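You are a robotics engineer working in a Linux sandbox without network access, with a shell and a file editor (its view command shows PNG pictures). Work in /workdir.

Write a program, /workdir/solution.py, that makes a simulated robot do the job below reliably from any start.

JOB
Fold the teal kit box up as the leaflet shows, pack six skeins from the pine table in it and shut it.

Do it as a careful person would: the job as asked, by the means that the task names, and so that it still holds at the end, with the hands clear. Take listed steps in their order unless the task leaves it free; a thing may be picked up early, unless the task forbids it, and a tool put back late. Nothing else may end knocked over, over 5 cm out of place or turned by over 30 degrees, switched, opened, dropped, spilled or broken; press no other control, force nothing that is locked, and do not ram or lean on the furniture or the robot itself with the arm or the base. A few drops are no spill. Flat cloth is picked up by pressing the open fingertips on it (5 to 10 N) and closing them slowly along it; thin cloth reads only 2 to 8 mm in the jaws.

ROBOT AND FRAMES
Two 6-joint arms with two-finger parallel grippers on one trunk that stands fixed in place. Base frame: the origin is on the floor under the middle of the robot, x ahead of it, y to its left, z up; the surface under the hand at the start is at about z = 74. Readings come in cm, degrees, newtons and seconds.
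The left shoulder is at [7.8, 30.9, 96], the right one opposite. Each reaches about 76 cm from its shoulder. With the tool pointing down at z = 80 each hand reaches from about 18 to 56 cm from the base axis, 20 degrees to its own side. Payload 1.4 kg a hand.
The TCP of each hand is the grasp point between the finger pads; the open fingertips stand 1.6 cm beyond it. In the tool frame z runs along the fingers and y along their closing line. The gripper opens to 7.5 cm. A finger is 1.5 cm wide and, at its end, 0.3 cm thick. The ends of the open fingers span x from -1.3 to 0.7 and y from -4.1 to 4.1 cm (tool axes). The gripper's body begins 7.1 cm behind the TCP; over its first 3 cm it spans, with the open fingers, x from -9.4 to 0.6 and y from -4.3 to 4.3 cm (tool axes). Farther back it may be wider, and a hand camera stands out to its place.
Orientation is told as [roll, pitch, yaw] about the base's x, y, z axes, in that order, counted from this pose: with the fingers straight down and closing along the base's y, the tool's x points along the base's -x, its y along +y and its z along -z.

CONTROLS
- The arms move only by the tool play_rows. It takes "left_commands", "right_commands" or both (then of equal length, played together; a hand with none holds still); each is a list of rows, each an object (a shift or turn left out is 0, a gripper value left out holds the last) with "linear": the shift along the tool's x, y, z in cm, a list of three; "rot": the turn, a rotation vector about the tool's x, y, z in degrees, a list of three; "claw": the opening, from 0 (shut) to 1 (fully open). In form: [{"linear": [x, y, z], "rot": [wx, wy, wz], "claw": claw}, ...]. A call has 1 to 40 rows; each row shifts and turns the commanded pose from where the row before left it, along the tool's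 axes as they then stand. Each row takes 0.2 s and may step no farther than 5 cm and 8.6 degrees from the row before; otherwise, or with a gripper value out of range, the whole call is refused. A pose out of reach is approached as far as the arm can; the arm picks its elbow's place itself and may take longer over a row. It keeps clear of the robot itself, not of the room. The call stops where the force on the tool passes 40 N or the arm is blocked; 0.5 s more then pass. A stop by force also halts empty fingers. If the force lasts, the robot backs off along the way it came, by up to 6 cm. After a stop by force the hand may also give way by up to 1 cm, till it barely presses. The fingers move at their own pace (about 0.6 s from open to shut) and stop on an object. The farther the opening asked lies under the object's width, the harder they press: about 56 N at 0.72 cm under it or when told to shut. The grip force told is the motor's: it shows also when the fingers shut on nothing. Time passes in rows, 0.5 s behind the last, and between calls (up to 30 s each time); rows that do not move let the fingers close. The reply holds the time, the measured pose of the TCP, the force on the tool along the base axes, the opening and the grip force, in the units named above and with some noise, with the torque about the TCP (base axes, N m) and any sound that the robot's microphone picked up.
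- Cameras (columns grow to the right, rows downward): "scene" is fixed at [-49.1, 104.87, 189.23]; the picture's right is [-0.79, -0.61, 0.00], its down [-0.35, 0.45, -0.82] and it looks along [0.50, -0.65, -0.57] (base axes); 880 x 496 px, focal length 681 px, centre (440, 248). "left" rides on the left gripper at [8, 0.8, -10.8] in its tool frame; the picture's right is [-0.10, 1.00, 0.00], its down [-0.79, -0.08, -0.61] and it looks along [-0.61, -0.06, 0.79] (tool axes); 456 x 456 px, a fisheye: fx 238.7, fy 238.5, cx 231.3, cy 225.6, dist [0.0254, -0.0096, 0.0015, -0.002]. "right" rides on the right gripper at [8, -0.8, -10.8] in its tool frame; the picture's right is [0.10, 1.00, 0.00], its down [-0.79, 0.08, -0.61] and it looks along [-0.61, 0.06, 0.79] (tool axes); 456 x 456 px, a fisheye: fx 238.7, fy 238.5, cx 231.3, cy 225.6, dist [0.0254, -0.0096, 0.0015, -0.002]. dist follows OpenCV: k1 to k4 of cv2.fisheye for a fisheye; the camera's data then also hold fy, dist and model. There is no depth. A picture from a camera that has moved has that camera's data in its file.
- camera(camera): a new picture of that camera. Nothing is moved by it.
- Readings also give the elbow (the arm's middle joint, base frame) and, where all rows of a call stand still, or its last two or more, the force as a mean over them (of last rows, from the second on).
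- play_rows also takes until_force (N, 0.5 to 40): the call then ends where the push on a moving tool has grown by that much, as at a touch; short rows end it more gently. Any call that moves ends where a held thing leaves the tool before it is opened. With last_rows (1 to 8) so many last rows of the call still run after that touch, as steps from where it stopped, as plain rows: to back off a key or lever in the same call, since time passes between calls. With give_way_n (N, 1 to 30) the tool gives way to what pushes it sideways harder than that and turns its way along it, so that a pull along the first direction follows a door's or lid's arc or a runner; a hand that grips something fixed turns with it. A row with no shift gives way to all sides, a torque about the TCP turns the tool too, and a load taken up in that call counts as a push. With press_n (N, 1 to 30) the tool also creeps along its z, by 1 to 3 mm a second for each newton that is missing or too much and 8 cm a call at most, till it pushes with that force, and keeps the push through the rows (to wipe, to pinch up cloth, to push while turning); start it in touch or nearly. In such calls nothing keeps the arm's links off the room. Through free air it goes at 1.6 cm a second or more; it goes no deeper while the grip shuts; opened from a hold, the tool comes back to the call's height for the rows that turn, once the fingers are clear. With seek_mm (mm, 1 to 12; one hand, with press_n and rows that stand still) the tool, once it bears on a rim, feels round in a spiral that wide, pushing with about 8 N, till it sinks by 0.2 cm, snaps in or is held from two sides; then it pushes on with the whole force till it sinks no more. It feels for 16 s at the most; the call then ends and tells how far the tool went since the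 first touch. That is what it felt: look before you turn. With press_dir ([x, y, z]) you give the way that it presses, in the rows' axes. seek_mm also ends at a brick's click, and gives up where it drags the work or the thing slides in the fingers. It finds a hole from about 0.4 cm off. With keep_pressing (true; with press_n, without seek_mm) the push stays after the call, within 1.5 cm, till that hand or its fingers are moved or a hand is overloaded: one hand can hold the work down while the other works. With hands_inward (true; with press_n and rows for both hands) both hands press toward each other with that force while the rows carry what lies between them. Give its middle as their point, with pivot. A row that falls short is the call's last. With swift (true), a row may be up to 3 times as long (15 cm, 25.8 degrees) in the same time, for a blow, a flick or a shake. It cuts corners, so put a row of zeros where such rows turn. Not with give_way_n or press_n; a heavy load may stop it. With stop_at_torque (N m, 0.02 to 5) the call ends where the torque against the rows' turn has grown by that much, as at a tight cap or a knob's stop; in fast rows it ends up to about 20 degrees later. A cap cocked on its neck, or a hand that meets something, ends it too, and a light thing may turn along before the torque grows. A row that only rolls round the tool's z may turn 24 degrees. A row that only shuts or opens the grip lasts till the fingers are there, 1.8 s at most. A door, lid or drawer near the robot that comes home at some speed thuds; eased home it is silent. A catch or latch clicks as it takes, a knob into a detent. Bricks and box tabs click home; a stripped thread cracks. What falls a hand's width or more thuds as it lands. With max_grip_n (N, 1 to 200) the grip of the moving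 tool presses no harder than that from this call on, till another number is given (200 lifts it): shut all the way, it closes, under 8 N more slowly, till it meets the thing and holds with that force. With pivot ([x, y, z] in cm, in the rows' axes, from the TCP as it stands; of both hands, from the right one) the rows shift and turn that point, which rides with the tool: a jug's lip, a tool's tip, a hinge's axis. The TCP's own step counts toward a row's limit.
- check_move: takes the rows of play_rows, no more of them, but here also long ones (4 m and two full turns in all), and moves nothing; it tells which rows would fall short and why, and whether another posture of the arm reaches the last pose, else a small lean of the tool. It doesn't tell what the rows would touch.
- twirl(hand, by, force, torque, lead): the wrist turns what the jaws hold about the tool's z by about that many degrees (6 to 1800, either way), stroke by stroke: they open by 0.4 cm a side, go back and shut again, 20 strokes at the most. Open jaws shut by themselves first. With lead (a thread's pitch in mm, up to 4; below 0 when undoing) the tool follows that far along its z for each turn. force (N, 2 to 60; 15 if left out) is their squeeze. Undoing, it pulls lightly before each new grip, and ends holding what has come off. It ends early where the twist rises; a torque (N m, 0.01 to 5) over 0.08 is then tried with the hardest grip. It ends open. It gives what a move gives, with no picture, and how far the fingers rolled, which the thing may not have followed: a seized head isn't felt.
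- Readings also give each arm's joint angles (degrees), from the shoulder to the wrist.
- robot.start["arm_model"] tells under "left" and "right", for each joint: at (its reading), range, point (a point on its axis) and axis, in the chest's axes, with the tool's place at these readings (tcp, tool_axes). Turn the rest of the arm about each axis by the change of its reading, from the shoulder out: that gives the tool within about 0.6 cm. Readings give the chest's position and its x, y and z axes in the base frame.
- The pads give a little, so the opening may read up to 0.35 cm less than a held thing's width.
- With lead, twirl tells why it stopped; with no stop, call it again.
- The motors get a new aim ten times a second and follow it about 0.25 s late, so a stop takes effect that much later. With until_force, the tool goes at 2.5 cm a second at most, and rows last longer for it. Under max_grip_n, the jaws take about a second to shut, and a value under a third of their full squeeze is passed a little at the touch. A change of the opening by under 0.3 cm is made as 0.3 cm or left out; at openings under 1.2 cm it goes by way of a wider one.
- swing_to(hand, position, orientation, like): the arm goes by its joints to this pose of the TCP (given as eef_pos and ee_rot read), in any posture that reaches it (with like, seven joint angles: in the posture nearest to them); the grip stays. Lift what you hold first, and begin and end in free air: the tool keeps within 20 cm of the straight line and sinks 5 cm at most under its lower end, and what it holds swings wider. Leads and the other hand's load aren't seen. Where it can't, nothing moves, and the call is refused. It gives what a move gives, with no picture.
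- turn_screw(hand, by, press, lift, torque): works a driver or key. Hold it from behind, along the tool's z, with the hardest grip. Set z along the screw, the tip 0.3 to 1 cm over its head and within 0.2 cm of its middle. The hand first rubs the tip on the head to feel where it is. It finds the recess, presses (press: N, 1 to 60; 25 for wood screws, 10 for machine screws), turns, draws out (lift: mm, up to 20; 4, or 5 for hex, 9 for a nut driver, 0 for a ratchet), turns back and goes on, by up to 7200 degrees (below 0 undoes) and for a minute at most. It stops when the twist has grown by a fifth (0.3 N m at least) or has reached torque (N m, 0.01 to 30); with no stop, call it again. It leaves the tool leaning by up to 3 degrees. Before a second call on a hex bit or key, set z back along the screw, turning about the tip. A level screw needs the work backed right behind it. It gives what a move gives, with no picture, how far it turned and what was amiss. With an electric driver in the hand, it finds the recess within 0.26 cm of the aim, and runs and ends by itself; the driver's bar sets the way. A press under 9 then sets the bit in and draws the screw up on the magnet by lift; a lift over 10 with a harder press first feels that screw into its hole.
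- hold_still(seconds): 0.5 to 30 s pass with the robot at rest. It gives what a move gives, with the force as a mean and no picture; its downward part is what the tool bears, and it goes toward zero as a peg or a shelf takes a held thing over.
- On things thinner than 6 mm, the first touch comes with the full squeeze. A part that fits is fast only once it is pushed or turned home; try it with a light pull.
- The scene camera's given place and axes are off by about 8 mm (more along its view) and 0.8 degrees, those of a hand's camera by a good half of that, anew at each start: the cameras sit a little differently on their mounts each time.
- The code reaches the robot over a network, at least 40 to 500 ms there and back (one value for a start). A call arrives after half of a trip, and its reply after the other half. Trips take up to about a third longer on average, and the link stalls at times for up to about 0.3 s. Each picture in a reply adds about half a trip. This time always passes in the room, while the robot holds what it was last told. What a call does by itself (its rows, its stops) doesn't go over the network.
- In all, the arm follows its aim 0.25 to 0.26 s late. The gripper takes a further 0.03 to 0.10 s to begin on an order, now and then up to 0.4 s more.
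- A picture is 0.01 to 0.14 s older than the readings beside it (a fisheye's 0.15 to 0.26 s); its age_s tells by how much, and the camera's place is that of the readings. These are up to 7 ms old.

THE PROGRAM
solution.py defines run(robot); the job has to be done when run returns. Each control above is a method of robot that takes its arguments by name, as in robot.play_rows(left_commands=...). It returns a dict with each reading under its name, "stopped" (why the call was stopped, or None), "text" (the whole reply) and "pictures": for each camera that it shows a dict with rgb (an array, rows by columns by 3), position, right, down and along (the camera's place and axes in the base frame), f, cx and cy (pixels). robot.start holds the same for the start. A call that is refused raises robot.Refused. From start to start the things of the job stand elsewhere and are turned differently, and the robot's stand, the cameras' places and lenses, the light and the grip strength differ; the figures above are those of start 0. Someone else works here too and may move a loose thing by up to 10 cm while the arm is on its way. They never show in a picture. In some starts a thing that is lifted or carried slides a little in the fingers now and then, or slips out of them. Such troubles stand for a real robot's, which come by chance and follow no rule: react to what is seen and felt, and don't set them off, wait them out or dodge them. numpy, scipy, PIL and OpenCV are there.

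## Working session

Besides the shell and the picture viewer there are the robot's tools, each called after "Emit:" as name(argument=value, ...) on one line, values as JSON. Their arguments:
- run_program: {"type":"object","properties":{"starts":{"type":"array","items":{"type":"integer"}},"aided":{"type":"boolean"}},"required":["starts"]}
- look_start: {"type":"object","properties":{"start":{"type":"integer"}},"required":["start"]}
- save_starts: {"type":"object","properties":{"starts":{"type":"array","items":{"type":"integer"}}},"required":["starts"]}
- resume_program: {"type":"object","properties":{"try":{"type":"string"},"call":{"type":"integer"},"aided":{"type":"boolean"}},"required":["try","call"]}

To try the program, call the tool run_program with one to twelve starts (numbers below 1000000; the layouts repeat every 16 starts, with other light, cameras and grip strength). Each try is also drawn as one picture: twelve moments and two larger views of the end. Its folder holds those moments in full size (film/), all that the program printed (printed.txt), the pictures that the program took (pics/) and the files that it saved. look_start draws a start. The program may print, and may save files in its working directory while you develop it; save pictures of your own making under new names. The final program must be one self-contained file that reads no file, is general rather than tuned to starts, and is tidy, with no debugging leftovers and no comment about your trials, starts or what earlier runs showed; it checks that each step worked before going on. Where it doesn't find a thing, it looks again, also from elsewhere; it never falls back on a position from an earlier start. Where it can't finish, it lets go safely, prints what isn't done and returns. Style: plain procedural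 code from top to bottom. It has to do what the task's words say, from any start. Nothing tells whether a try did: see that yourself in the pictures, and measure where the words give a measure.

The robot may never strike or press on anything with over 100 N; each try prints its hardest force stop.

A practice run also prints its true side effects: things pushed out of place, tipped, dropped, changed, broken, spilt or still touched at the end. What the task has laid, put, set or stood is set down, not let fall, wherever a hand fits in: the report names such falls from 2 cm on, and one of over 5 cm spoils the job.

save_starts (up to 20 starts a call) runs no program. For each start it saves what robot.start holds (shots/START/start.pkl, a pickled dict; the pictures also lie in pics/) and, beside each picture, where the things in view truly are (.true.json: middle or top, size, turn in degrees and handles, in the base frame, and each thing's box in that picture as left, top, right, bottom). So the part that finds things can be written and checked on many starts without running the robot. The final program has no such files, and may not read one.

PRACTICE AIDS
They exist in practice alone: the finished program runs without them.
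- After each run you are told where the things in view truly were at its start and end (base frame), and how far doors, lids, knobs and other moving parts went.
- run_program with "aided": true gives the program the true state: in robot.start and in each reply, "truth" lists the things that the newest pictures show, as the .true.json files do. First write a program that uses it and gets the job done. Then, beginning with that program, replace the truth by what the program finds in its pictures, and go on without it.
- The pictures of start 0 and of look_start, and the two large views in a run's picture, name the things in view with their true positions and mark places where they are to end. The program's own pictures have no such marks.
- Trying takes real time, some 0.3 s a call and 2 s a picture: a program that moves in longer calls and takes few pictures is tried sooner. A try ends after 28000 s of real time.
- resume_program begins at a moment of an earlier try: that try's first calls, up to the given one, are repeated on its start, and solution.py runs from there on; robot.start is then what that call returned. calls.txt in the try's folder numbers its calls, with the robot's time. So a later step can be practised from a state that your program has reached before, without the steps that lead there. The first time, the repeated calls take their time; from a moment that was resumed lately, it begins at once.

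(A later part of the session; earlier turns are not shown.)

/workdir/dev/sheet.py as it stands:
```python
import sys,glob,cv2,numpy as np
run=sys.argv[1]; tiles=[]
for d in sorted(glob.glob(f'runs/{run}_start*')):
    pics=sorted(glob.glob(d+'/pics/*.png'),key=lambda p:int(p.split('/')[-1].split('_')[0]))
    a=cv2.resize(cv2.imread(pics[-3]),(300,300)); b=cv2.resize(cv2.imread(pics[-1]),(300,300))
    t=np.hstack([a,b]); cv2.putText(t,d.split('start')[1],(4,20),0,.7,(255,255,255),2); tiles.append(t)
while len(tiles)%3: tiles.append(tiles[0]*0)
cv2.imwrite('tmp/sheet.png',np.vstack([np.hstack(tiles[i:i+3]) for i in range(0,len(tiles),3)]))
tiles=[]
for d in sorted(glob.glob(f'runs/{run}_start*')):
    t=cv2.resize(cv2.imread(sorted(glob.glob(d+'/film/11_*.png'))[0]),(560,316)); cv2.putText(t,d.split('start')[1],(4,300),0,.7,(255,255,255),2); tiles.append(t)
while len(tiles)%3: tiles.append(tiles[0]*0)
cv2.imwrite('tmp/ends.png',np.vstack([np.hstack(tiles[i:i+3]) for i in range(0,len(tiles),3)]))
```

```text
truly, at the end (base frame, cm): teal kit box inside top [34.3, 0.4, 74.3], turned -89.0 degrees; leaf pair middle [37.5, 36.8, 79.5], turned 0.0 degrees; leaf pair middle [37.5, 42.0, 79.5], turned 0.0 degrees; teal kit box left side middle [34.0, 10.0, 76.5], turned to 89.6 degrees (shut 90.0, open 0.0); teal kit box left lid wing middle [34.5, 9.4, 76.8], turned to 94.4 degrees (shut 90.0, open 0.0); teal kit box right side middle [34.2, -9.3, 76.5], turned to 89.6 degrees (shut 90.0, open 0.0); leaf pair middle [37.5, 47.2, 79.5], turned 0.0 degrees; leaf stand middle [37.5, 47.2, 75.5], turned -90.0 degrees; leaf pair middle [37.5, 52.4, 79.5], turned 0.0 degrees; teal kit box lid middle [34.8, 0.4, 78.6], turned to 94.8 degrees (shut 90.0, open 0.0); teal kit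 box wall top middle [27.5, 0.3, 78.9], turned to 81.1 degrees (shut 90.0, open 0.0); teal kit box inner wall middle [27.9, 0.3, 76.6], turned to 97.9 degrees (shut 90.0, open 0.0); teal kit box lid flap middle [28.4, 0.3, 76.3], turned to 84.9 degrees (shut 90.0, open 0.0); teal kit box front wall middle [27.2, 0.3, 76.5], turned to 89.5 degrees (shut 90.0, open 0.0); teal kit box back wall middle [41.1, 0.4, 76.5], turned to 87.8 degrees (shut 90.0, open 0.0); leaf pair middle [37.5, 57.6, 79.5], turned 0.0 degrees
truly, parts that move: teal kit box right front ear turns from 90 (shut) to 0 (open) degrees: -0 at the start, -75.4 to 150.2 on the way, 89.6 at the end; teal kit box right side turns from 90 (shut) to 0 (open) degrees: 0 at the start, 0 to 159.8 on the way, 89.6 at the end; teal kit box left front ear turns from 90 (shut) to 0 (open) degrees: -0 at the start, -76.8 to 150.7 on the way, 89.6 at the end; teal kit box wall top turns from 90 (shut) to 0 (open) degrees: -0 at the start, -1.1 to 98.1 on the way, 81.1 at the end; teal kit box inner wall turns from 90 (shut) to 0 (open) degrees: -0 at the start, -0.5 to 111.5 on the way, 97.9 at the end; teal kit box left side turns from 90 (shut) to 0 (open) degrees: 0 at the start, 0 to 160.2 on the way, 89.6 at the end; teal kit box front wall turns from 90 (shut) to 0 (open) degrees: -0 at the start, -0 to 90.6 on the way, 89.5 at the end; teal kit box left back ear turns from 90 (shut) to 0 (open) degrees: 0 at the start, -76.8 to 151.6 on the way, 89.6 at the end

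start 4010: the program ran to its end; ended at 1409 s after 746 calls; force stops 0; side effects: none; picture: runs/103_start4010/film.png
truly, at the start (base frame, cm): teal kit box middle [31.9, 6.9, 74.1], turned -95.0 degrees; skein middle [36.8, -20.1, 75.3], turned -7.0 degrees; teal kit box inside top [32.1, 6.9, 74.3], turned -95.0 degrees; skein middle [44.7, -22.2, 75.3], turned 25.0 degrees; skein middle [36.6, 27.1, 75.3], turned 170.0 degrees; skein middle [44.9, 26.3, 75.3], turned -143.0 degrees; skein middle [55.1, 25.4, 75.3], turned -120.0 degrees; skein middle [21.8, -16.5, 75.3], turned -42.0 degrees; teal kit box right side middle [30.8, -5.0, 74.1], turned to 0.0 degrees (shut 90.0, open 0.0); teal kit box right back ear middle [40.0, -5.9, 74.1], turned to 0.0 degrees (shut 90.0, open 0.0); teal kit box right front ear middle [21.3, -4.1, 74.1], turned to -0.0 degrees (shut 90.0, open 0.0); teal kit box left side middle [33.1, 18.9, 74.1], turned to 0.0 degrees (shut 90.0, open 0.0); teal kit box left back ear middle [42.2, 18.0, 74.1], turned to 0.0 degrees (shut 90.0, open 0.0); teal kit box left front ear middle [23.6, 19.8, 74.1], turned to -0.0 degrees (shut 90.0, open 0.0); teal kit box back wall middle [41.2, 6.1, 74.1], turned to -0.0 degrees (shut 90.0, open 0.0); teal kit box right lid wing middle [49.1, -5.7, 74.1], turned to 0.0 degrees (shut 90.0, open 0.0)
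truly, at the end (base frame, cm): teal kit box inside top [34.4, 1.6, 74.3], turned -93.0 degrees; leaf pair middle [27.5, 41.8, 79.5], turned 0.0 degrees; teal kit box left side middle [34.7, 11.2, 76.5], turned to 90.5 degrees (shut 90.0, open 0.0); teal kit box left lid wing middle [35.2, 10.7, 76.8], turned to 94.0 degrees (shut 90.0, open 0.0); teal kit box right side middle [33.8, -8.0, 76.5], turned to 90.8 degrees (shut 90.0, open 0.0); leaf pair middle [27.5, 47.0, 79.5], turned 0.0 degrees; teal kit box wall top middle [27.6, 1.9, 78.9], turned to 82.2 degrees (shut 90.0, open 0.0); teal kit box lid middle [34.9, 1.6, 78.6], turned to 94.7 degrees (shut 90.0, open 0.0); leaf pair middle [27.5, 52.2, 79.5], turned 0.0 degrees; teal kit box inner wall middle [28.0, 1.9, 76.6], turned to 96.9 degrees (shut 90.0, open 0.0); teal kit box lid flap middle [28.5, 1.9, 76.4], turned to 85.0 degrees (shut 90.0, open 0.0); teal kit box front wall middle [27.3, 2.0, 76.5], turned to 89.4 degrees (shut 90.0, open 0.0); leaf stand middle [27.5, 52.2, 75.5], turned -90.0 degrees; teal kit box back wall middle [41.2, 1.3, 76.5], turned to 87.5 degrees (shut 90.0, open 0.0); leaflet middle [63.0, -35.3, 87.3], turned -87.0 degrees; leaf pair middle [27.5, 57.4, 79.5], turned 0.0 degrees
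truly, parts that move: teal kit box right side turns from 90 (shut) to 0 (open) degrees: 0 at the start, 0 to 160.1 on the way, 90.8 at the end; teal kit box right back ear turns from 90 (shut) to 0 (open) degrees: 0 at the start, -76.3 to 151 on the way, 89.4 at the end; teal kit box right front ear turns from 90 (shut) to 0 (open) degrees: -0 at the start, -76.4 to 150.7 on the way, 89.6 at the end; teal kit box left side turns from 90 (shut) to 0 (open) degrees: 0 at the start, 0 to 159.9 on the way, 90.5 at the end; teal kit box left back ear turns from 90 (shut) to 0 (open) degrees: 0 at the start, -75.6 to 150.7 on the way, 89.4 at the end; teal kit box left front ear turns from 90 (shut) to 0 (open) degrees: -0 at the start, -75.6 to 150.9 on the way, 89.6 at the end; teal kit box back wall turns from 90 (shut) to 0 (open) degrees: -0 at the start, -0.9 to 90.5 on the way, 87.5 at the end; teal kit box right lid wing turns from 90 (shut) to 0 (open) degrees: 0 at the start, -0.7 to 160.3 on the way, 94.1 at the end

start 4011: the program ran to its end; ended at 1417 s after 785 calls; force stops 0; side effects: none; picture: runs/103_start4011/film.png
truly, at the start (base frame, cm): teal kit box middle [37.2, 6.8, 74.1], turned -91.0 degrees; skein middle [50.5, 26.7, 75.3], turned -84.0 degrees; teal kit box inside top [37.4, 6.8, 74.3], turned -91.0 degrees; skein middle [27.3, -16.4, 75.3], turned -53.0 degrees; skein middle [38.5, -15.7, 75.3], turned -5.0 degrees; skein middle [48.7, -16.3, 75.3], turned 33.0 degrees; skein middle [30.5, 31.8, 75.3], turned 164.0 degrees; skein middle [39.3, 32.1, 75.3], turned -128.0 degrees; teal kit box left side middle [37.5, 18.8, 74.1], turned to 0.0 degrees (shut 90.0, open 0.0); teal kit box left front ear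 middle [28.0, 19.0, 74.1], turned to -0.0 degrees (shut 90.0, open 0.0); teal kit box left back ear middle [46.7, 18.6, 74.1], turned to 0.0 degrees (shut 90.0, open 0.0); short flipper middle [33.6, -52.7, 75.0], turned -87.0 degrees; long flipper middle [24.2, -53.0, 74.9], turned -94.0 degrees; teal kit box front wall middle [27.9, 7.0, 74.1], turned to -0.0 degrees (shut 90.0, open 0.0); teal kit box wall top middle [25.3, 7.0, 74.1], turned to -0.0 degrees (shut 90.0, open 0.0); turtle tail middle [42.5, -50.8, 74.8], turned -90.0 degrees
truly, at the end (base frame, cm): teal kit box left lid wing middle [34.7, 14.3, 77.2], turned to 91.0 degrees (shut 90.0, open 0.0); teal kit box left side middle [34.3, 14.8, 76.5], turned to 90.4 degrees (shut 90.0, open 0.0); leaf pair middle [27.5, 46.8, 79.5], turned 0.0 degrees; teal kit box lid middle [34.9, 5.1, 79.0], turned to 91.6 degrees (shut 90.0, open 0.0); teal kit box wall top middle [27.5, 5.3, 78.9], turned to 80.8 degrees (shut 90.0, open 0.0); teal kit box lid flap middle [28.4, 5.3, 77.2], turned to 87.8 degrees (shut 90.0, open 0.0); teal kit box inner wall middle [27.9, 5.3, 76.6], turned to 98.3 degrees (shut 90.0, open 0.0); teal kit box front wall middle [27.2, 5.3, 76.5], turned to 89.5 degrees (shut 90.0, open 0.0); teal kit box right side middle [33.9, -4.5, 76.5], turned to 89.7 degrees (shut 90.0, open 0.0); teal kit box right lid wing middle [34.3, -3.9, 77.2], turned to 94.9 degrees (shut 90.0, open 0.0); teal kit box back wall middle [41.2, 5.0, 76.5], turned to 87.2 degrees (shut 90.0, open 0.0); leaf pair middle [27.5, 52.0, 79.5], turned 0.0 degrees; turtle tail middle [42.5, -50.8, 74.8], turned -90.0 degrees; short flipper middle [33.6, -52.7, 75.0], turned -87.0 degrees; leaflet middle [64.0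, -32.2, 87.3], turned -91.0 degrees; long flipper middle [24.2, -53.0, 74.9], turned -94.0 degrees
truly, parts that move: teal kit box left side turns from 90 (shut) to 0 (open) degrees: 0 at the start, 0 to 160.1 on the way, 90.4 at the end; teal kit box left front ear turns from 90 (shut) to 0 (open) degrees: -0 at the start, -76.3 to 150.8 on the way, 89.6 at the end; teal kit box left back ear turns from 90 (shut) to 0 (open) degrees: 0 at the start, -76.3 to 151.2 on the way, 89.4 at the end; teal kit box front wall turns from 90 (shut) to 0 (open) degrees: -0 at the start, -0 to 90.6 on the way, 89.5 at the end; teal kit box wall top turns from 90 (shut) to 0 (open) degrees: -0 at the start, -0.2 to 98.3 on the way, 80.8 at the end; teal kit box inner wall turns from 90 (shut) to 0 (open) degrees: -0 at the start, -0 to 110.1 on the way, 98.3 at the end; teal kit box back wall turns from 90 (shut) to 0 (open) degrees: -0 at the start, -0.8 to 90.5 on the way, 87.2 at the end; teal kit box right side turns from 90 (shut) to 0 (open) degrees: 0 at the start, 0 to 160.2 on the way, 89.7 at the end
```

```bash
cd /workdir; python3 dev/sheet.py 103; for d in runs/103_*; do echo $d; cat $d/printed.txt; done; cat runs/103_start4000/calls.txt | cut -c1-150 | tail -150; ls src
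```

```text
runs/103_start4000
Stopped: the skeins could not be set aside. Not done: making room, the sides, the front ears, the front wall, the inner wall, the back ears, the back wall, the left wing, the right wing, the flap, packing, shutting the lid.
runs/103_start4001
runs/103_start4002
runs/103_start4003
runs/103_start4004
runs/103_start4005
runs/103_start4006
runs/103_start4007
runs/103_start4008
runs/103_start4009
runs/103_start4010
runs/103_start4011
120 179.8 s play_rows
121 180.7 s swing_to
122 182.8 s play_rows
123 183.0 s camera
124 184.7 s play_rows
125 186.1 s play_rows
126 187.2 s play_rows
127 190.2 s play_rows
128 191.4 s play_rows
129 192.7 s play_rows
130 194.2 s play_rows
131 195.4 s play_rows
132 196.9 s play_rows
133 199.1 s play_rows
134 200.1 s swing_to
135 202.2 s play_rows
136 202.4 s camera
137 204.1 s play_rows
138 205.4 s play_rows
139 206.5 s play_rows
140 209.4 s play_rows
141 210.6 s play_rows
142 211.8 s play_rows
143 213.3 s play_rows
144 214.4 s play_rows
145 215.9 s play_rows
146 218.1 s play_rows
147 219.0 s swing_to
148 221.2 s play_rows
149 221.4 s camera
150 223.6 s play_rows
151 224.6 s swing_to
152 226.7 s play_rows
153 226.9 s camera
154 229.2 s play_rows
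155 230.2 s swing_to
156 232.3 s play_rows
157 232.5 s camera
158 234.2 s play_rows
159 235.5 s play_rows
160 236.5 s play_rows
161 237.6 s play_rows
162 240.5 s play_rows
163 241.6 s play_rows
164 242.9 s play_rows
165 244.4 s play_rows
166 245.7 s play_rows
167 247.3 s play_rows
168 249.4 s play_rows
169 250.3 s swing_to
170 252.4 s play_rows
171 252.7 s camera
172 254.4 s play_rows
173 255.7 s play_rows
174 256.8 s play_rows
175 259.5 s play_rows
176 260.6 s play_rows
177 261.9 s play_rows
178 263.4 s play_rows
179 264.6 s play_rows
180 266.1 s play_rows
181 268.3 s play_rows
182 269.2 s swing_to
183 271.3 s play_rows
184 271.5 s camera
185 273.8 s play_rows
186 274.7 s swing_to
187 276.8 s play_rows
188 277.0 s camera
189 279.3 s play_rows
190 280.2 s swing_to
191 282.4 s play_rows
192 282.6 s camera
193 284.3 s play_rows
194 285.7 s play_rows
195 286.6 s play_rows
196 287.5 s play_rows
197 288.6 s play_rows
198 289.7 s play_rows
199 292.6 s play_rows
200 293.7 s play_rows
201 294.9 s play_rows
202 296.5 s play_rows
203 297.6 s play_rows
204 299.1 s play_rows
205 301.2 s play_rows
206 302.1 s swing_to
207 304.3 s play_rows
208 304.5 s camera
209 306.2 s play_rows
210 307.6 s play_rows
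211 308.7 s play_rows
212 311.6 s play_rows
213 312.7 s play_rows
214 313.9 s play_rows
215 315.4 s play_rows
216 316.6 s play_rows
217 318.1 s play_rows
218 320.2 s play_rows
219 321.2 s swing_to
220 323.4 s play_rows
221 323.6 s camera
222 325.8 s play_rows
223 326.8 s swing_to
224 328.9 s play_rows
225 329.1 s camera
226 331.4 s play_rows
227 332.3 s swing_to
228 334.4 s play_rows
229 334.6 s camera
230 336.4 s play_rows
231 337.7 s play_rows
232 338.8 s play_rows
233 341.6 s play_rows
234 342.7 s play_rows
235 343.9 s play_rows
236 345.5 s play_rows
237 346.6 s play_rows
238 348.1 s play_rows
239 350.2 s play_rows
240 351.1 s swing_to
241 353.2 s play_rows
242 353.4 s camera
243 355.2 s play_rows
244 356.5 s play_rows
245 357.6 s play_rows
246 360.6 s play_rows
247 361.7 s play_rows
248 362.9 s play_rows
249 364.4 s play_rows
250 365.6 s play_rows
251 367.1 s play_rows
252 369.2 s play_rows
253 370.1 s swing_to
254 372.3 s play_rows
255 372.5 s camera
256 374.8 s play_rows
257 375.7 s swing_to
258 377.8 s play_rows
259 378.0 s camera
260 380.3 s play_rows
261 381.3 s swing_to
262 382.4 s play_rows
263 383.5 s play_rows
264 384.9 s play_rows
265 386.4 s play_rows
266 387.4 s swing_to
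267 388.7 s play_rows
268 390.2 s play_rows
269 391.1 s swing_to
a_geometry.py
b_card.py
c_vision.py
d_motion.py
dev.py
e_seeing.py
f_space.py
g_walls.py
h_front.py
i_back.py
j_pack.py
k_shut.py
t_cal.py
t_cal2.py
t_cal3.py
t_cal4.py
t_cal5.py
t_flat.py
t_map.py
t_map2.py
z_run.py
```

View /workdir/runs/103_start4000/film.png

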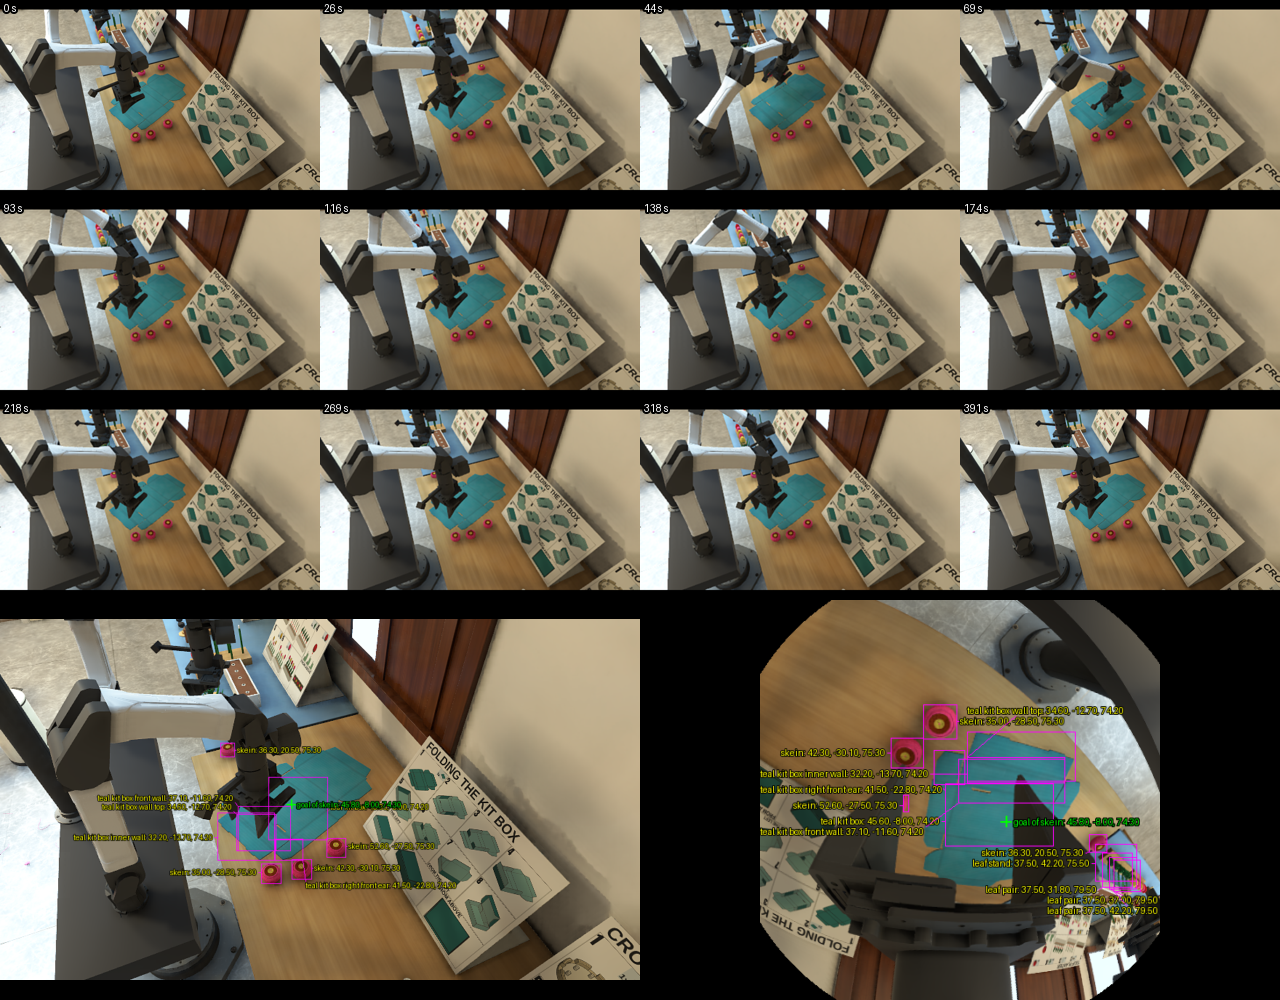

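```bash
cd /workdir; cat src/f_space.py; cat src/e_seeing.py
```

```text
# ------------------------------------------------------------------ trying and trying again

def back_off():
    """Let go gently, take the hands straight up and then aside; a hand that can't get past the robot's body first goes farther out."""
    for s in HAND:
        with suppress(Mishap):
            if holds_skein(s):
                sink(s, 1.4)
        with suppress(Mishap):
            rise(s, 0, min(OPEN, opening(s) + 1.2))
    for s in sorted(HAND, key=lambda s: -S.hand[s].goal.pose[2, 3]):
        height = np.clip(S.hand[s].goal.pose[2, 3] - TABLE + 8, 17, 24)
        for out in (0, 0, 4, 4):
            with suppress(Mishap):
                rise(s, height, out=out)
                home(s)
                break


def let_go(s, height=10, gap=None):
    rise(s, height, gap)
    home(s)


def work(what, action, check, tries=3):
    """Do a step till its check, which looks at the outcome, finds it done."""
    for _ in range(tries):
        try:
            action()
        except Mishap:
            back_off()
        if check():
            return
    raise GiveUp(what)


# ------------------------------------------------------------------ skeins

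SKEIN_GRIP = 14


def holds_skein(s):
    return S.hand[s].goal.gap == 0 and opening(s) > 2


def over_skein(s, place, height, gap, lean=None, turn=0.):
    """The waypoint that has the jaws round a skein at `place` if height is 0; a hand that leans far also turns outward."""
    lean = lean_at(s, place) if lean is None else lean
    out, far = (place - S.arm[s].point[0]) * [1, s, 0], np.clip((lean - 20) / 12, 0, 1)
    R = rot(Z * (turn + np.degrees(np.arctan2(out[1], out[0])) * far))
    return waypoint(s, R @ stance(0, lean), place * [1, s, 1] + R @ [.35 - .5 * far * height, 0, 1.3 + height], gap, axes=np.eye(4))


def lean_at(s, place):
    """Near the robot the hand stands upright, to keep its camera off the robot's body; far out it leans as much as it must."""
    lean = np.clip(2.5 * (place[0] - 27), -6, 20)
    while lean < 48 and joints_for(s, over_skein(s, place, 0, 0, lean).pose @ inv(TIP))[2] < STRAIGHTEST + 14:
        lean += 2
    return lean


def best_grasp(s, place, others):
    """The gap, lean and turn with which the fingers best keep clear of the card and of the other skeins."""
    def drawback(grasp):
        pose = over_skein(s, place, 0, *grasp).pose
        fingers = apply(pose, [(x, side * y, -up) for up in np.arange(0, 6, .5) for x in np.linspace(.7, -.7 - .9 * up, 6)
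                               for y in np.linspace(SKEIN_RADIUS, grasp[0] / 2 + .3 + .28 * up, 4) for side in (1, -1)])
        clear = [np.maximum(np.linalg.norm((fingers - p)[:, :2], axis=1) - SKEIN_RADIUS, fingers[:, 2] - p[2] - SKEIN_HEIGHT).min() for p in others]
        clear.append(card.query(fingers)[0].min() - .3)
        q = joints_for(s, pose @ inv(TIP)) - S.hand[s].offset
        return max(0, .6 - min(clear)) + .002 * abs(grasp[2]) + .1 * (OPEN - grasp[0]) + .05 * np.abs(q - np.clip(q, *S.arm[s].range.T)).sum()

    frames, lean = panel_frames(S.angles), lean_at(s, place)
    card = KDTree(apply(S.box, np.concatenate([placed(frames, part.panel, part.point) for part in (EDGES, FACES)])))
    return min([(gap, lean * cosd(turn), turn) for gap in (OPEN, 6.6, 5.8) for turn in range(-90, 91, 15)], key=drawback)


def grasp_skein(s, place, others):
    """Grasp a skein and lift it over the others; gives the hand's lean."""
    gap, lean, turn = best_grasp(s, place, others)
    travel(s, over_skein(s, place, 7, gap, lean, turn))
    go(s, over_skein(s, place, 3, gap, lean, turn), speed=8)
    settle(s, .3)
    go(s, over_skein(s, place, 0, gap, lean, turn), speed=8)
    grip(s, 0, SKEIN_GRIP)
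    if not holds_skein(s):
        raise Mishap('no skein in the jaws')
    go(s, over_skein(s, place, 3.3, 0, lean, turn), speed=10, carrying=True)
    return lean


def take_skein(s, place):
    """Look from close by at the skein that was seen at this place on the table, and pick it up."""
    travel(s, over_skein(s, place, 7, OPEN))
    seen = sorted(loose_skeins(*picture(s)), key=lambda p: np.linalg.norm(p - place))
    if not seen or np.linalg.norm(seen[0] - place) > 2.5:
        raise Mishap('the skein is not where it was')
    return grasp_skein(s, seen[0], seen[1:] + [p for p in S.skeins if np.linalg.norm(p - place) > 3])


def release_skein(s, gap):
    if not holds_skein(s):
        raise Mishap('the skein has slipped')
    grip(s, gap)
    rise(s, 9)


# ------------------------------------------------------------------ making room

def working_place():
    """A place straight before the robot where the blank is clear of other things and leaves a strip of table on its left."""
    def drawback(y):
        box = on_table(40, y)
        around = on_map(S.room, apply(box, EDGES.point[EDGES.point[:, 0] > 0])).min()
        strip = on_map(S.room, apply(box, [(x, 24, 0) for x in range(-10, 9, 2)])).min()
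        return 3 * max(0, 3 - around) + max(0, 3.2 - strip) + .03 * abs(y)

    return on_table(40, min(np.arange(-5, 7.1, .5), key=drawback))


def first_side():
    """The side wall that is handier to fold where the blank lies."""
    return min(HAND, key=lambda s: abs(apply(S.box, Y * 15 * s)[0] - 38) + 2 * s)


def hindrance(points, goal):
    """By how much skeins at these points would be in the way of the blank as it goes to its goal, or of the hands there."""
    swept = np.concatenate([apply(blend(S.box, goal, share), EDGES.point[::2]) for share in np.linspace(0, 1, 6)])
    clear = np.linalg.norm(points[:, None, :2] - swept[:, :2], axis=2).min(1)
    x, y, _ = apply(inv(goal), points).T
    lanes = np.interp(x, [-16, -10, 6, 12], [21, 23, 23, 20]) - np.abs(y)
    x, y, _ = apply(inv(S.box), points).T
    first_lane = np.minimum(np.interp(x, [-8, -4, 6, 11], [0, 22.5, 22.5, 0]) - np.abs(y), y * first_side())
    return sum(np.maximum(0, v) for v in (3.6 - clear, lanes, first_lane, 18.5 - np.abs(points[:, 1])))


def parking_spot(s, others, goal):
    """The best free spot on a hand's side for a skein."""
    spots = np.array([(x, s * y, TABLE) for x in np.arange(25, 56, .5) for y in np.arange(16, 38, .5)])
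    spacing = np.linalg.norm(spots[:, None] - np.array(others), axis=2).min(1)
    cost = (hindrance(spots, goal) + np.maximum(0, .6 - np.minimum(.6, (np.abs(apply(inv(goal), spots)[:, 1]) - 23)))
            + 3 * np.maximum(0, 3.2 - on_map(S.room, spots)) + np.maximum(0, 2.5 - on_map(S.room, spots + 6 * X))
            + 3 * np.maximum(0, 6.6 - spacing) + .02 * np.abs(spots[:, 0] - 30) + .01 * np.abs(spots[:, 1]))
    return spots[cost.argmin()]


def make_room(goal):
    """Set aside the skeins that are in the way or hard to reach, the nearest first."""
    def troublesome(place):
        return hindrance(place[None], goal)[0] > .6 or place[0] > 57

    def side_of(place):
        return 1 if apply(inv(S.box), place)[1] > 0 else -1

    def clear():
        for k, place in enumerate(S.skeins):
            if troublesome(place):
                s = side_of(place)
                take_skein(s, place)
                S.skeins[k] = parking_spot(s, S.skeins[:k] + S.skeins[k + 1:], goal)
                go(s, over_skein(s, S.skeins[k], 3.6, 0), carrying=True)
                go(s, over_skein(s, S.skeins[k], -.05, 0), speed=6, carrying=True)
                release_skein(s, OPEN)
                home(s)

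    def check():
        S.skeins = find_skeins(6)
        return not any(map(troublesome, S.skeins))

    if not check():
        work('the skeins could not be set aside', clear, check, 6)


def apart(a, b, shift, turn):
    """Whether two places of the box differ by more than this shift or this turn."""
    return np.linalg.norm((a - b)[:2, 3]) > shift or abs(heading_of(inv(a) @ b)) > turn


def confirm_place(s):
    """Look from where a hand hovers; a box that is no longer where the step was planned for ends the try."""
    planned = S.box
    if look(s) and apart(S.box, planned, 1.3, 4):
        raise Mishap('the box has been moved')
    S.box = planned


def folded(s, rests, least):
    """Look at creases that should have come to rest at these angles; tells whether the first of them is beyond `least`."""
    inspect(s, list(rests), (rests, {}))
    home(s)
    return S.angles[next(iter(rests))] > least


def bring(s, slide, goal):
    """Slide the box till it is seen to be at its goal."""
    def check():
        inspect(s)
        home(s)
        return not apart(S.box, goal, 1.2, 3)

    if apart(S.box, goal, 1.2, 3):
        work('the box could not be slid into place', slide, check)


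def shift_box(s, goal):
    """Take the box by an upright side wall and slide it to its goal."""
    def at_wall(height, gap, box=None):
        return waypoint(s, stance(0, np.clip(2.5 * (S.box[0, 3] - 28), 0, 10)), [1, 9.7, height], gap, axes=box)

    def slide():
        travel(s, at_wall(10, 4.5))
        confirm_place(s)
        go(s, at_wall(3.1, 4.5), speed=10)
        go(s, at_wall(3.1, .8), speed=5)
        grip(s, 0, 25)
        go(s, at_wall(3.1, 0, goal), speed=6)
        S.box = goal
        let_go(s, 10, 3)

    bring(s, slide, goal)


# ------------------------------------------------------------------ looking

CALIBRATION_VIEWS = [((-1, 6, 20), (-90, 6, 0)), ((5, -3, 18), (-90, 40, 0)), ((9, 2, 16), (-90, 15, -30)), ((-4, 4, 16), (0, 0, -135)),
                     ((2, 0, 10), (-125, 25, 98)), ((0, 3, 14), (-90, 38, 90)), ((0, 12, 16), (-90, 8, 90))]
CARD_HUE = np.array([.465, 1, 1])      # the card's red, green and blue in white light
TOUCH_HEIGHT = .14      # where fingertips are read that press lightly on the card
SKEIN_VIEWS = [((-4, 23, 19), (0, 0, 0)), ((11, 17, 17), (-15, 12, 0)), ((-7, 20, 17), (0, -10, 35)), ((6, 6, 18), (-30, 15, 0))]


def photo(s):
    return S.robot.camera(camera=HAND[s])['pictures'][HAND[s]]


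def picture(s):
    """A new picture from a hand that has come to rest, and the true frame of its camera."""
    for _ in range(4):
        view = make_view(photo(s), S.hand[s].gain)
        if np.linalg.norm((read_pose(S.reply, s) @ S.lens[s] - view.pose)[:3, 3]) < .15:
            break
        wait(.5)
    return view, true_pose(s) @ S.hand[s].mount @ S.lens[s]


def balance(s):
    """Undo the colour cast of a hand's camera, by the hue that it gives the card."""
    view = picture(s)[0]
    if view.card.mean() > .03:
        colour = np.median(view.rgb[view.card], 0)
        S.hand[s].gain *= CARD_HUE * colour[1] / colour


def sound(fit):
    return fit.matched >= 25 and fit.share > .5 and fit.astray < .05 and fit.spread[:2].max() < .35


def find_box(view, camera, angles, doubt, spans, panels=None):
    """Fit the box to a picture, near where it was or else anywhere around; None if it isn't found."""
    for wide in (False, True):
        box = S.box @ search_box(view, inv(S.box) @ camera, angles, 18, 48) if wide else S.box
        fit = fit_card(view, inv(box) @ camera, angles, doubt, spans, panels=panels)
        if sound(fit):
            fit.box = box @ fit.box
            return fit
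    return None


def fit_hands(sights, touches):
    """Set the errors of both arms and the box's place from sights of the flat blank and touches on it; gives the worst misfit."""
    def misses(v):
        rows = []
        for s, error in zip(HAND, v[3:].reshape(2, 15)):
            def pose(q):
                return frame(p=error[6:9]) @ chain(s, q + error[:6])[0]

            for sight in sights[s]:
                E = inv(pose(sight.joints) @ nudge(error[9:])) @ on_table(*v[:3]) @ sight.camera @ inv(S.lens[s])
                rows.append(np.r_[E[:3, 3] / .1, rotvec(E[:3, :3]) / .22])
            rows += [[((pose(joints) @ TIP)[2, 3] - TABLE - TOUCH_HEIGHT) / .05] for joints in touches[s]]
            ahead = np.array([0, 15, 100, 65, 90, 0])
            rows += [error[:6] / [.6, .6, .8, 2.5, 2, 3], error[9:] / [.4, .4, .4, .25, .25, .25],
                     np.r_[(pose(ahead) - chain(s, ahead)[0])[:3, 3] / .4, error[6:9] / 2]]
        return np.concatenate(rows)

    best = least_squares(misses, np.r_[S.box[:2, 3], heading_of(S.box), np.zeros(30)], max_nfev=8)
    S.box = on_table(*best.x[:3])
    for s, error in zip(HAND, best.x[3:].reshape(2, 15)):
        S.hand[s].offset, S.hand[s].shift, S.hand[s].mount = error[:6], error[6:9], nudge(error[9:])
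        start_afresh(s)
    return np.abs(best.fun).max() * .1


def map_table(sights):
    """Set S.room: how far each point of MAP is from the table's edges and from what stands on it, skeins apart."""
    votes = np.zeros(MAP.shape[:2])
    for sight in sights:
        bare = cv2.morphologyEx(np.uint8(sight.view.wood | sight.view.red), cv2.MORPH_CLOSE, np.ones((5, 5)))
        votes += lookup(bare, pixels(sight.view, S.box @ sight.camera, MAP))
    blank = cv2.dilate(np.uint8(BLANK[cell(apply(inv(S.box), MAP))] >= 0), np.ones((7, 7)))
    free = cv2.morphologyEx(blank | (votes >= np.maximum(1, .35 * cv2.dilate(votes, np.ones((13, 13))))), cv2.MORPH_OPEN, np.ones((9, 9)))
    parts = label(free)[0]
    S.room = distance_transform_edt(binary_fill_holes(parts == np.bincount(parts[free > 0]).argmax())) * MAP_STEP


def touch_floor(s):
    """Set the shut fingertips lightly on the flat blank; gives the joint angles that are read there."""
    def at(z, down=0.):
        return waypoint(s, stance(-90, 8, 90), [-3, 6, z], push=-down * Z)

    travel(s, at(9))
    go(s, at(2), at(.2), at(-.2, 3.5), speed=6)
    joints = true_joints(s) - S.hand[s].offset
    rise(s, 9)
    home(s)
    return joints


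def calibrate():
    """Look at the flat blank from several sides and touch it, to learn where it lies and how far off the arms' readings are."""
    for _ in range(3):
        sights = {s: [] for s in HAND}
        for s in HAND:
            for point, turn in CALIBRATION_VIEWS:
                travel(s, waypoint(s, stance(*turn), point, OPEN, axes=MIDDLE))
                if not sights[s]:
                    balance(s)
                view, camera = picture(s)
                fit = find_box(view, camera, {}, (.01, .01, 2, 4), (30, 20, 12, 8, 5, 3, 2.5, 2.5))
                if fit:
                    S.box = fit.box
                    sights[s].append(SimpleNamespace(view=view, camera=fit.camera, joints=true_joints(s) - S.hand[s].offset))
            home(s)
        if min(map(len, sights.values())) >= 5 and fit_hands(sights, {s: [] for s in HAND}) < .8:
            fit_hands(sights, {s: [touch_floor(s)] for s in HAND})
            return map_table(sights[1] + sights[-1])
    raise GiveUp('the flat box was not found')


def make_out(view, camera, angles, free):
    """Fit the box's place and the free creases to a picture, beginning with these angles; None if that doesn't work."""
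    loose = [k for crease in free for k in carried_by(crease)]
    base = find_box(view, camera, angles, (1.5, 4, .1, .2), (14, 9, 6, 4, 2.5), [k for k in INDEX.values() if k not in loose])
    if not base:
        return None
    eye = inv(base.box) @ camera
    for crease in free:
        guess, tries = angles.get(crease, 0), np.arange(-51, 130, 3.)
        angles[crease] = tries[np.argmax([agreement(view, eye, {**angles, crease: a}) - abs(a - guess) / 60 for a in tries])]
    fit = fit_card(view, eye, angles, (.3, 1, .1, .2), (4, 3, 2.5), free)
    fit.box = base.box @ fit.box
    return fit if sound(fit) else None


def look(s, free=(), states=({},), unsure=3):
    """Bring the box's place and the free creases up to date from a hand's picture; tells whether that worked.

    states are the ways in which the box may be folded by now, the likeliest first; the picture decides between them.
    """
    view, camera = picture(s)
    fits = [make_out(view, camera, {**S.angles, **state}, sorted(free, key=INDEX.get)) for state in states]
    fit = max(filter(None, fits), key=lambda fit: agreement(view, fit.camera, fit.angles) + 3 * (fit is fits[0]), default=None)
    if not fit or max(fit.unsure.values(), default=0) > unsure:
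        return False
    S.box, S.angles = fit.box, fit.angles
    return True


BOX_VIEWS = [((0, 8, 18), (-90, 6, 0)), ((-4, 10, 18), (-90, 5, 55)), ((4, 10, 17), (-90, 12, -25)), ((-6, 2, 17), (0, 0, 0))]


def inspect(s, free=(), states=({},)):
    """Look at the box from above with one hand, from one place after another if need be; the other hand has to be away."""
    card = np.concatenate([placed(panel_frames({**S.angles, **state}), EDGES.panel, EDGES.point) for state in states])
    higher = max(0, card[card[:, 0] < 12, 2].max() - 13)
    for unsure in (3, 10):
        for point, turn in BOX_VIEWS:
            axes = on_table(np.clip(S.box[0, 3], 34, 42), np.clip(S.box[1, 3], -6, 8))
            travel(s, waypoint(s, stance(*turn), point + Z * higher, OPEN, axes=axes))
            if look(s, free, states, unsure):
                return
    raise GiveUp('the box could not be made out')


def in_box(point):
    """Whether a point in box axes is over the box's floor."""
    return np.all(np.abs(point[:2]) < [6.9, 9.65])


def loose_skeins(view, camera):
    """The skeins in a picture that lie on the pine table."""
    return [p for p in skeins_in(view, camera)
            if on_map(S.room, [p])[0] > .5 and np.linalg.norm(p - camera[:3, 3]) < 55 and not in_box(apply(inv(S.box), p))]


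def find_skeins(count):
    """The places of the skeins on the pine table, the nearest to the robot first; it looks on till it has seen `count`."""
    found = []
    for point, turn in SKEIN_VIEWS * 2:
        for s in HAND:
            travel(s, waypoint(s, stance(*turn), point, OPEN, axes=MIDDLE))
            found += [p for p in loose_skeins(*picture(s)) if all(np.linalg.norm(p - known) > 3.5 for known in found)]
            home(s)
        if len(found) >= count:
            break
    return sorted(found, key=lambda p: p[0])


def packed_skeins(s):
    """Look into the box from two places; gives the middle of each skein's underside, in box axes."""
    inspect(s)
    eyes, tops = [], []
    for y in (6, -3):
        travel(s, waypoint(s, stance(), [4.5, y, 16], OPEN))
        view, camera = picture(s)
        eye = inv(S.box) @ camera
        ways = rays(view, eye, cores_in(view))
        eyes.append(eye[:3, 3])
        tops.append(eye[:3, 3] + ways * (CARD + SKEIN_HEIGHT - eye[2, 3]) / ways[:, 2:])
    home(s)
    found = []
    for first in tops[0]:
        second = min(tops[1], key=lambda p: np.linalg.norm(p - first), default=first)
        shares = np.linalg.lstsq(np.column_stack([first - eyes[0], eyes[1] - second]), eyes[1] - eyes[0], rcond=None)[0]
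        found.append(eyes[0] + shares[0] * (first - eyes[0]) if np.linalg.norm(first - second) < 2 else first)
    return [top - Z * SKEIN_HEIGHT for top in found if in_box(top)]
```

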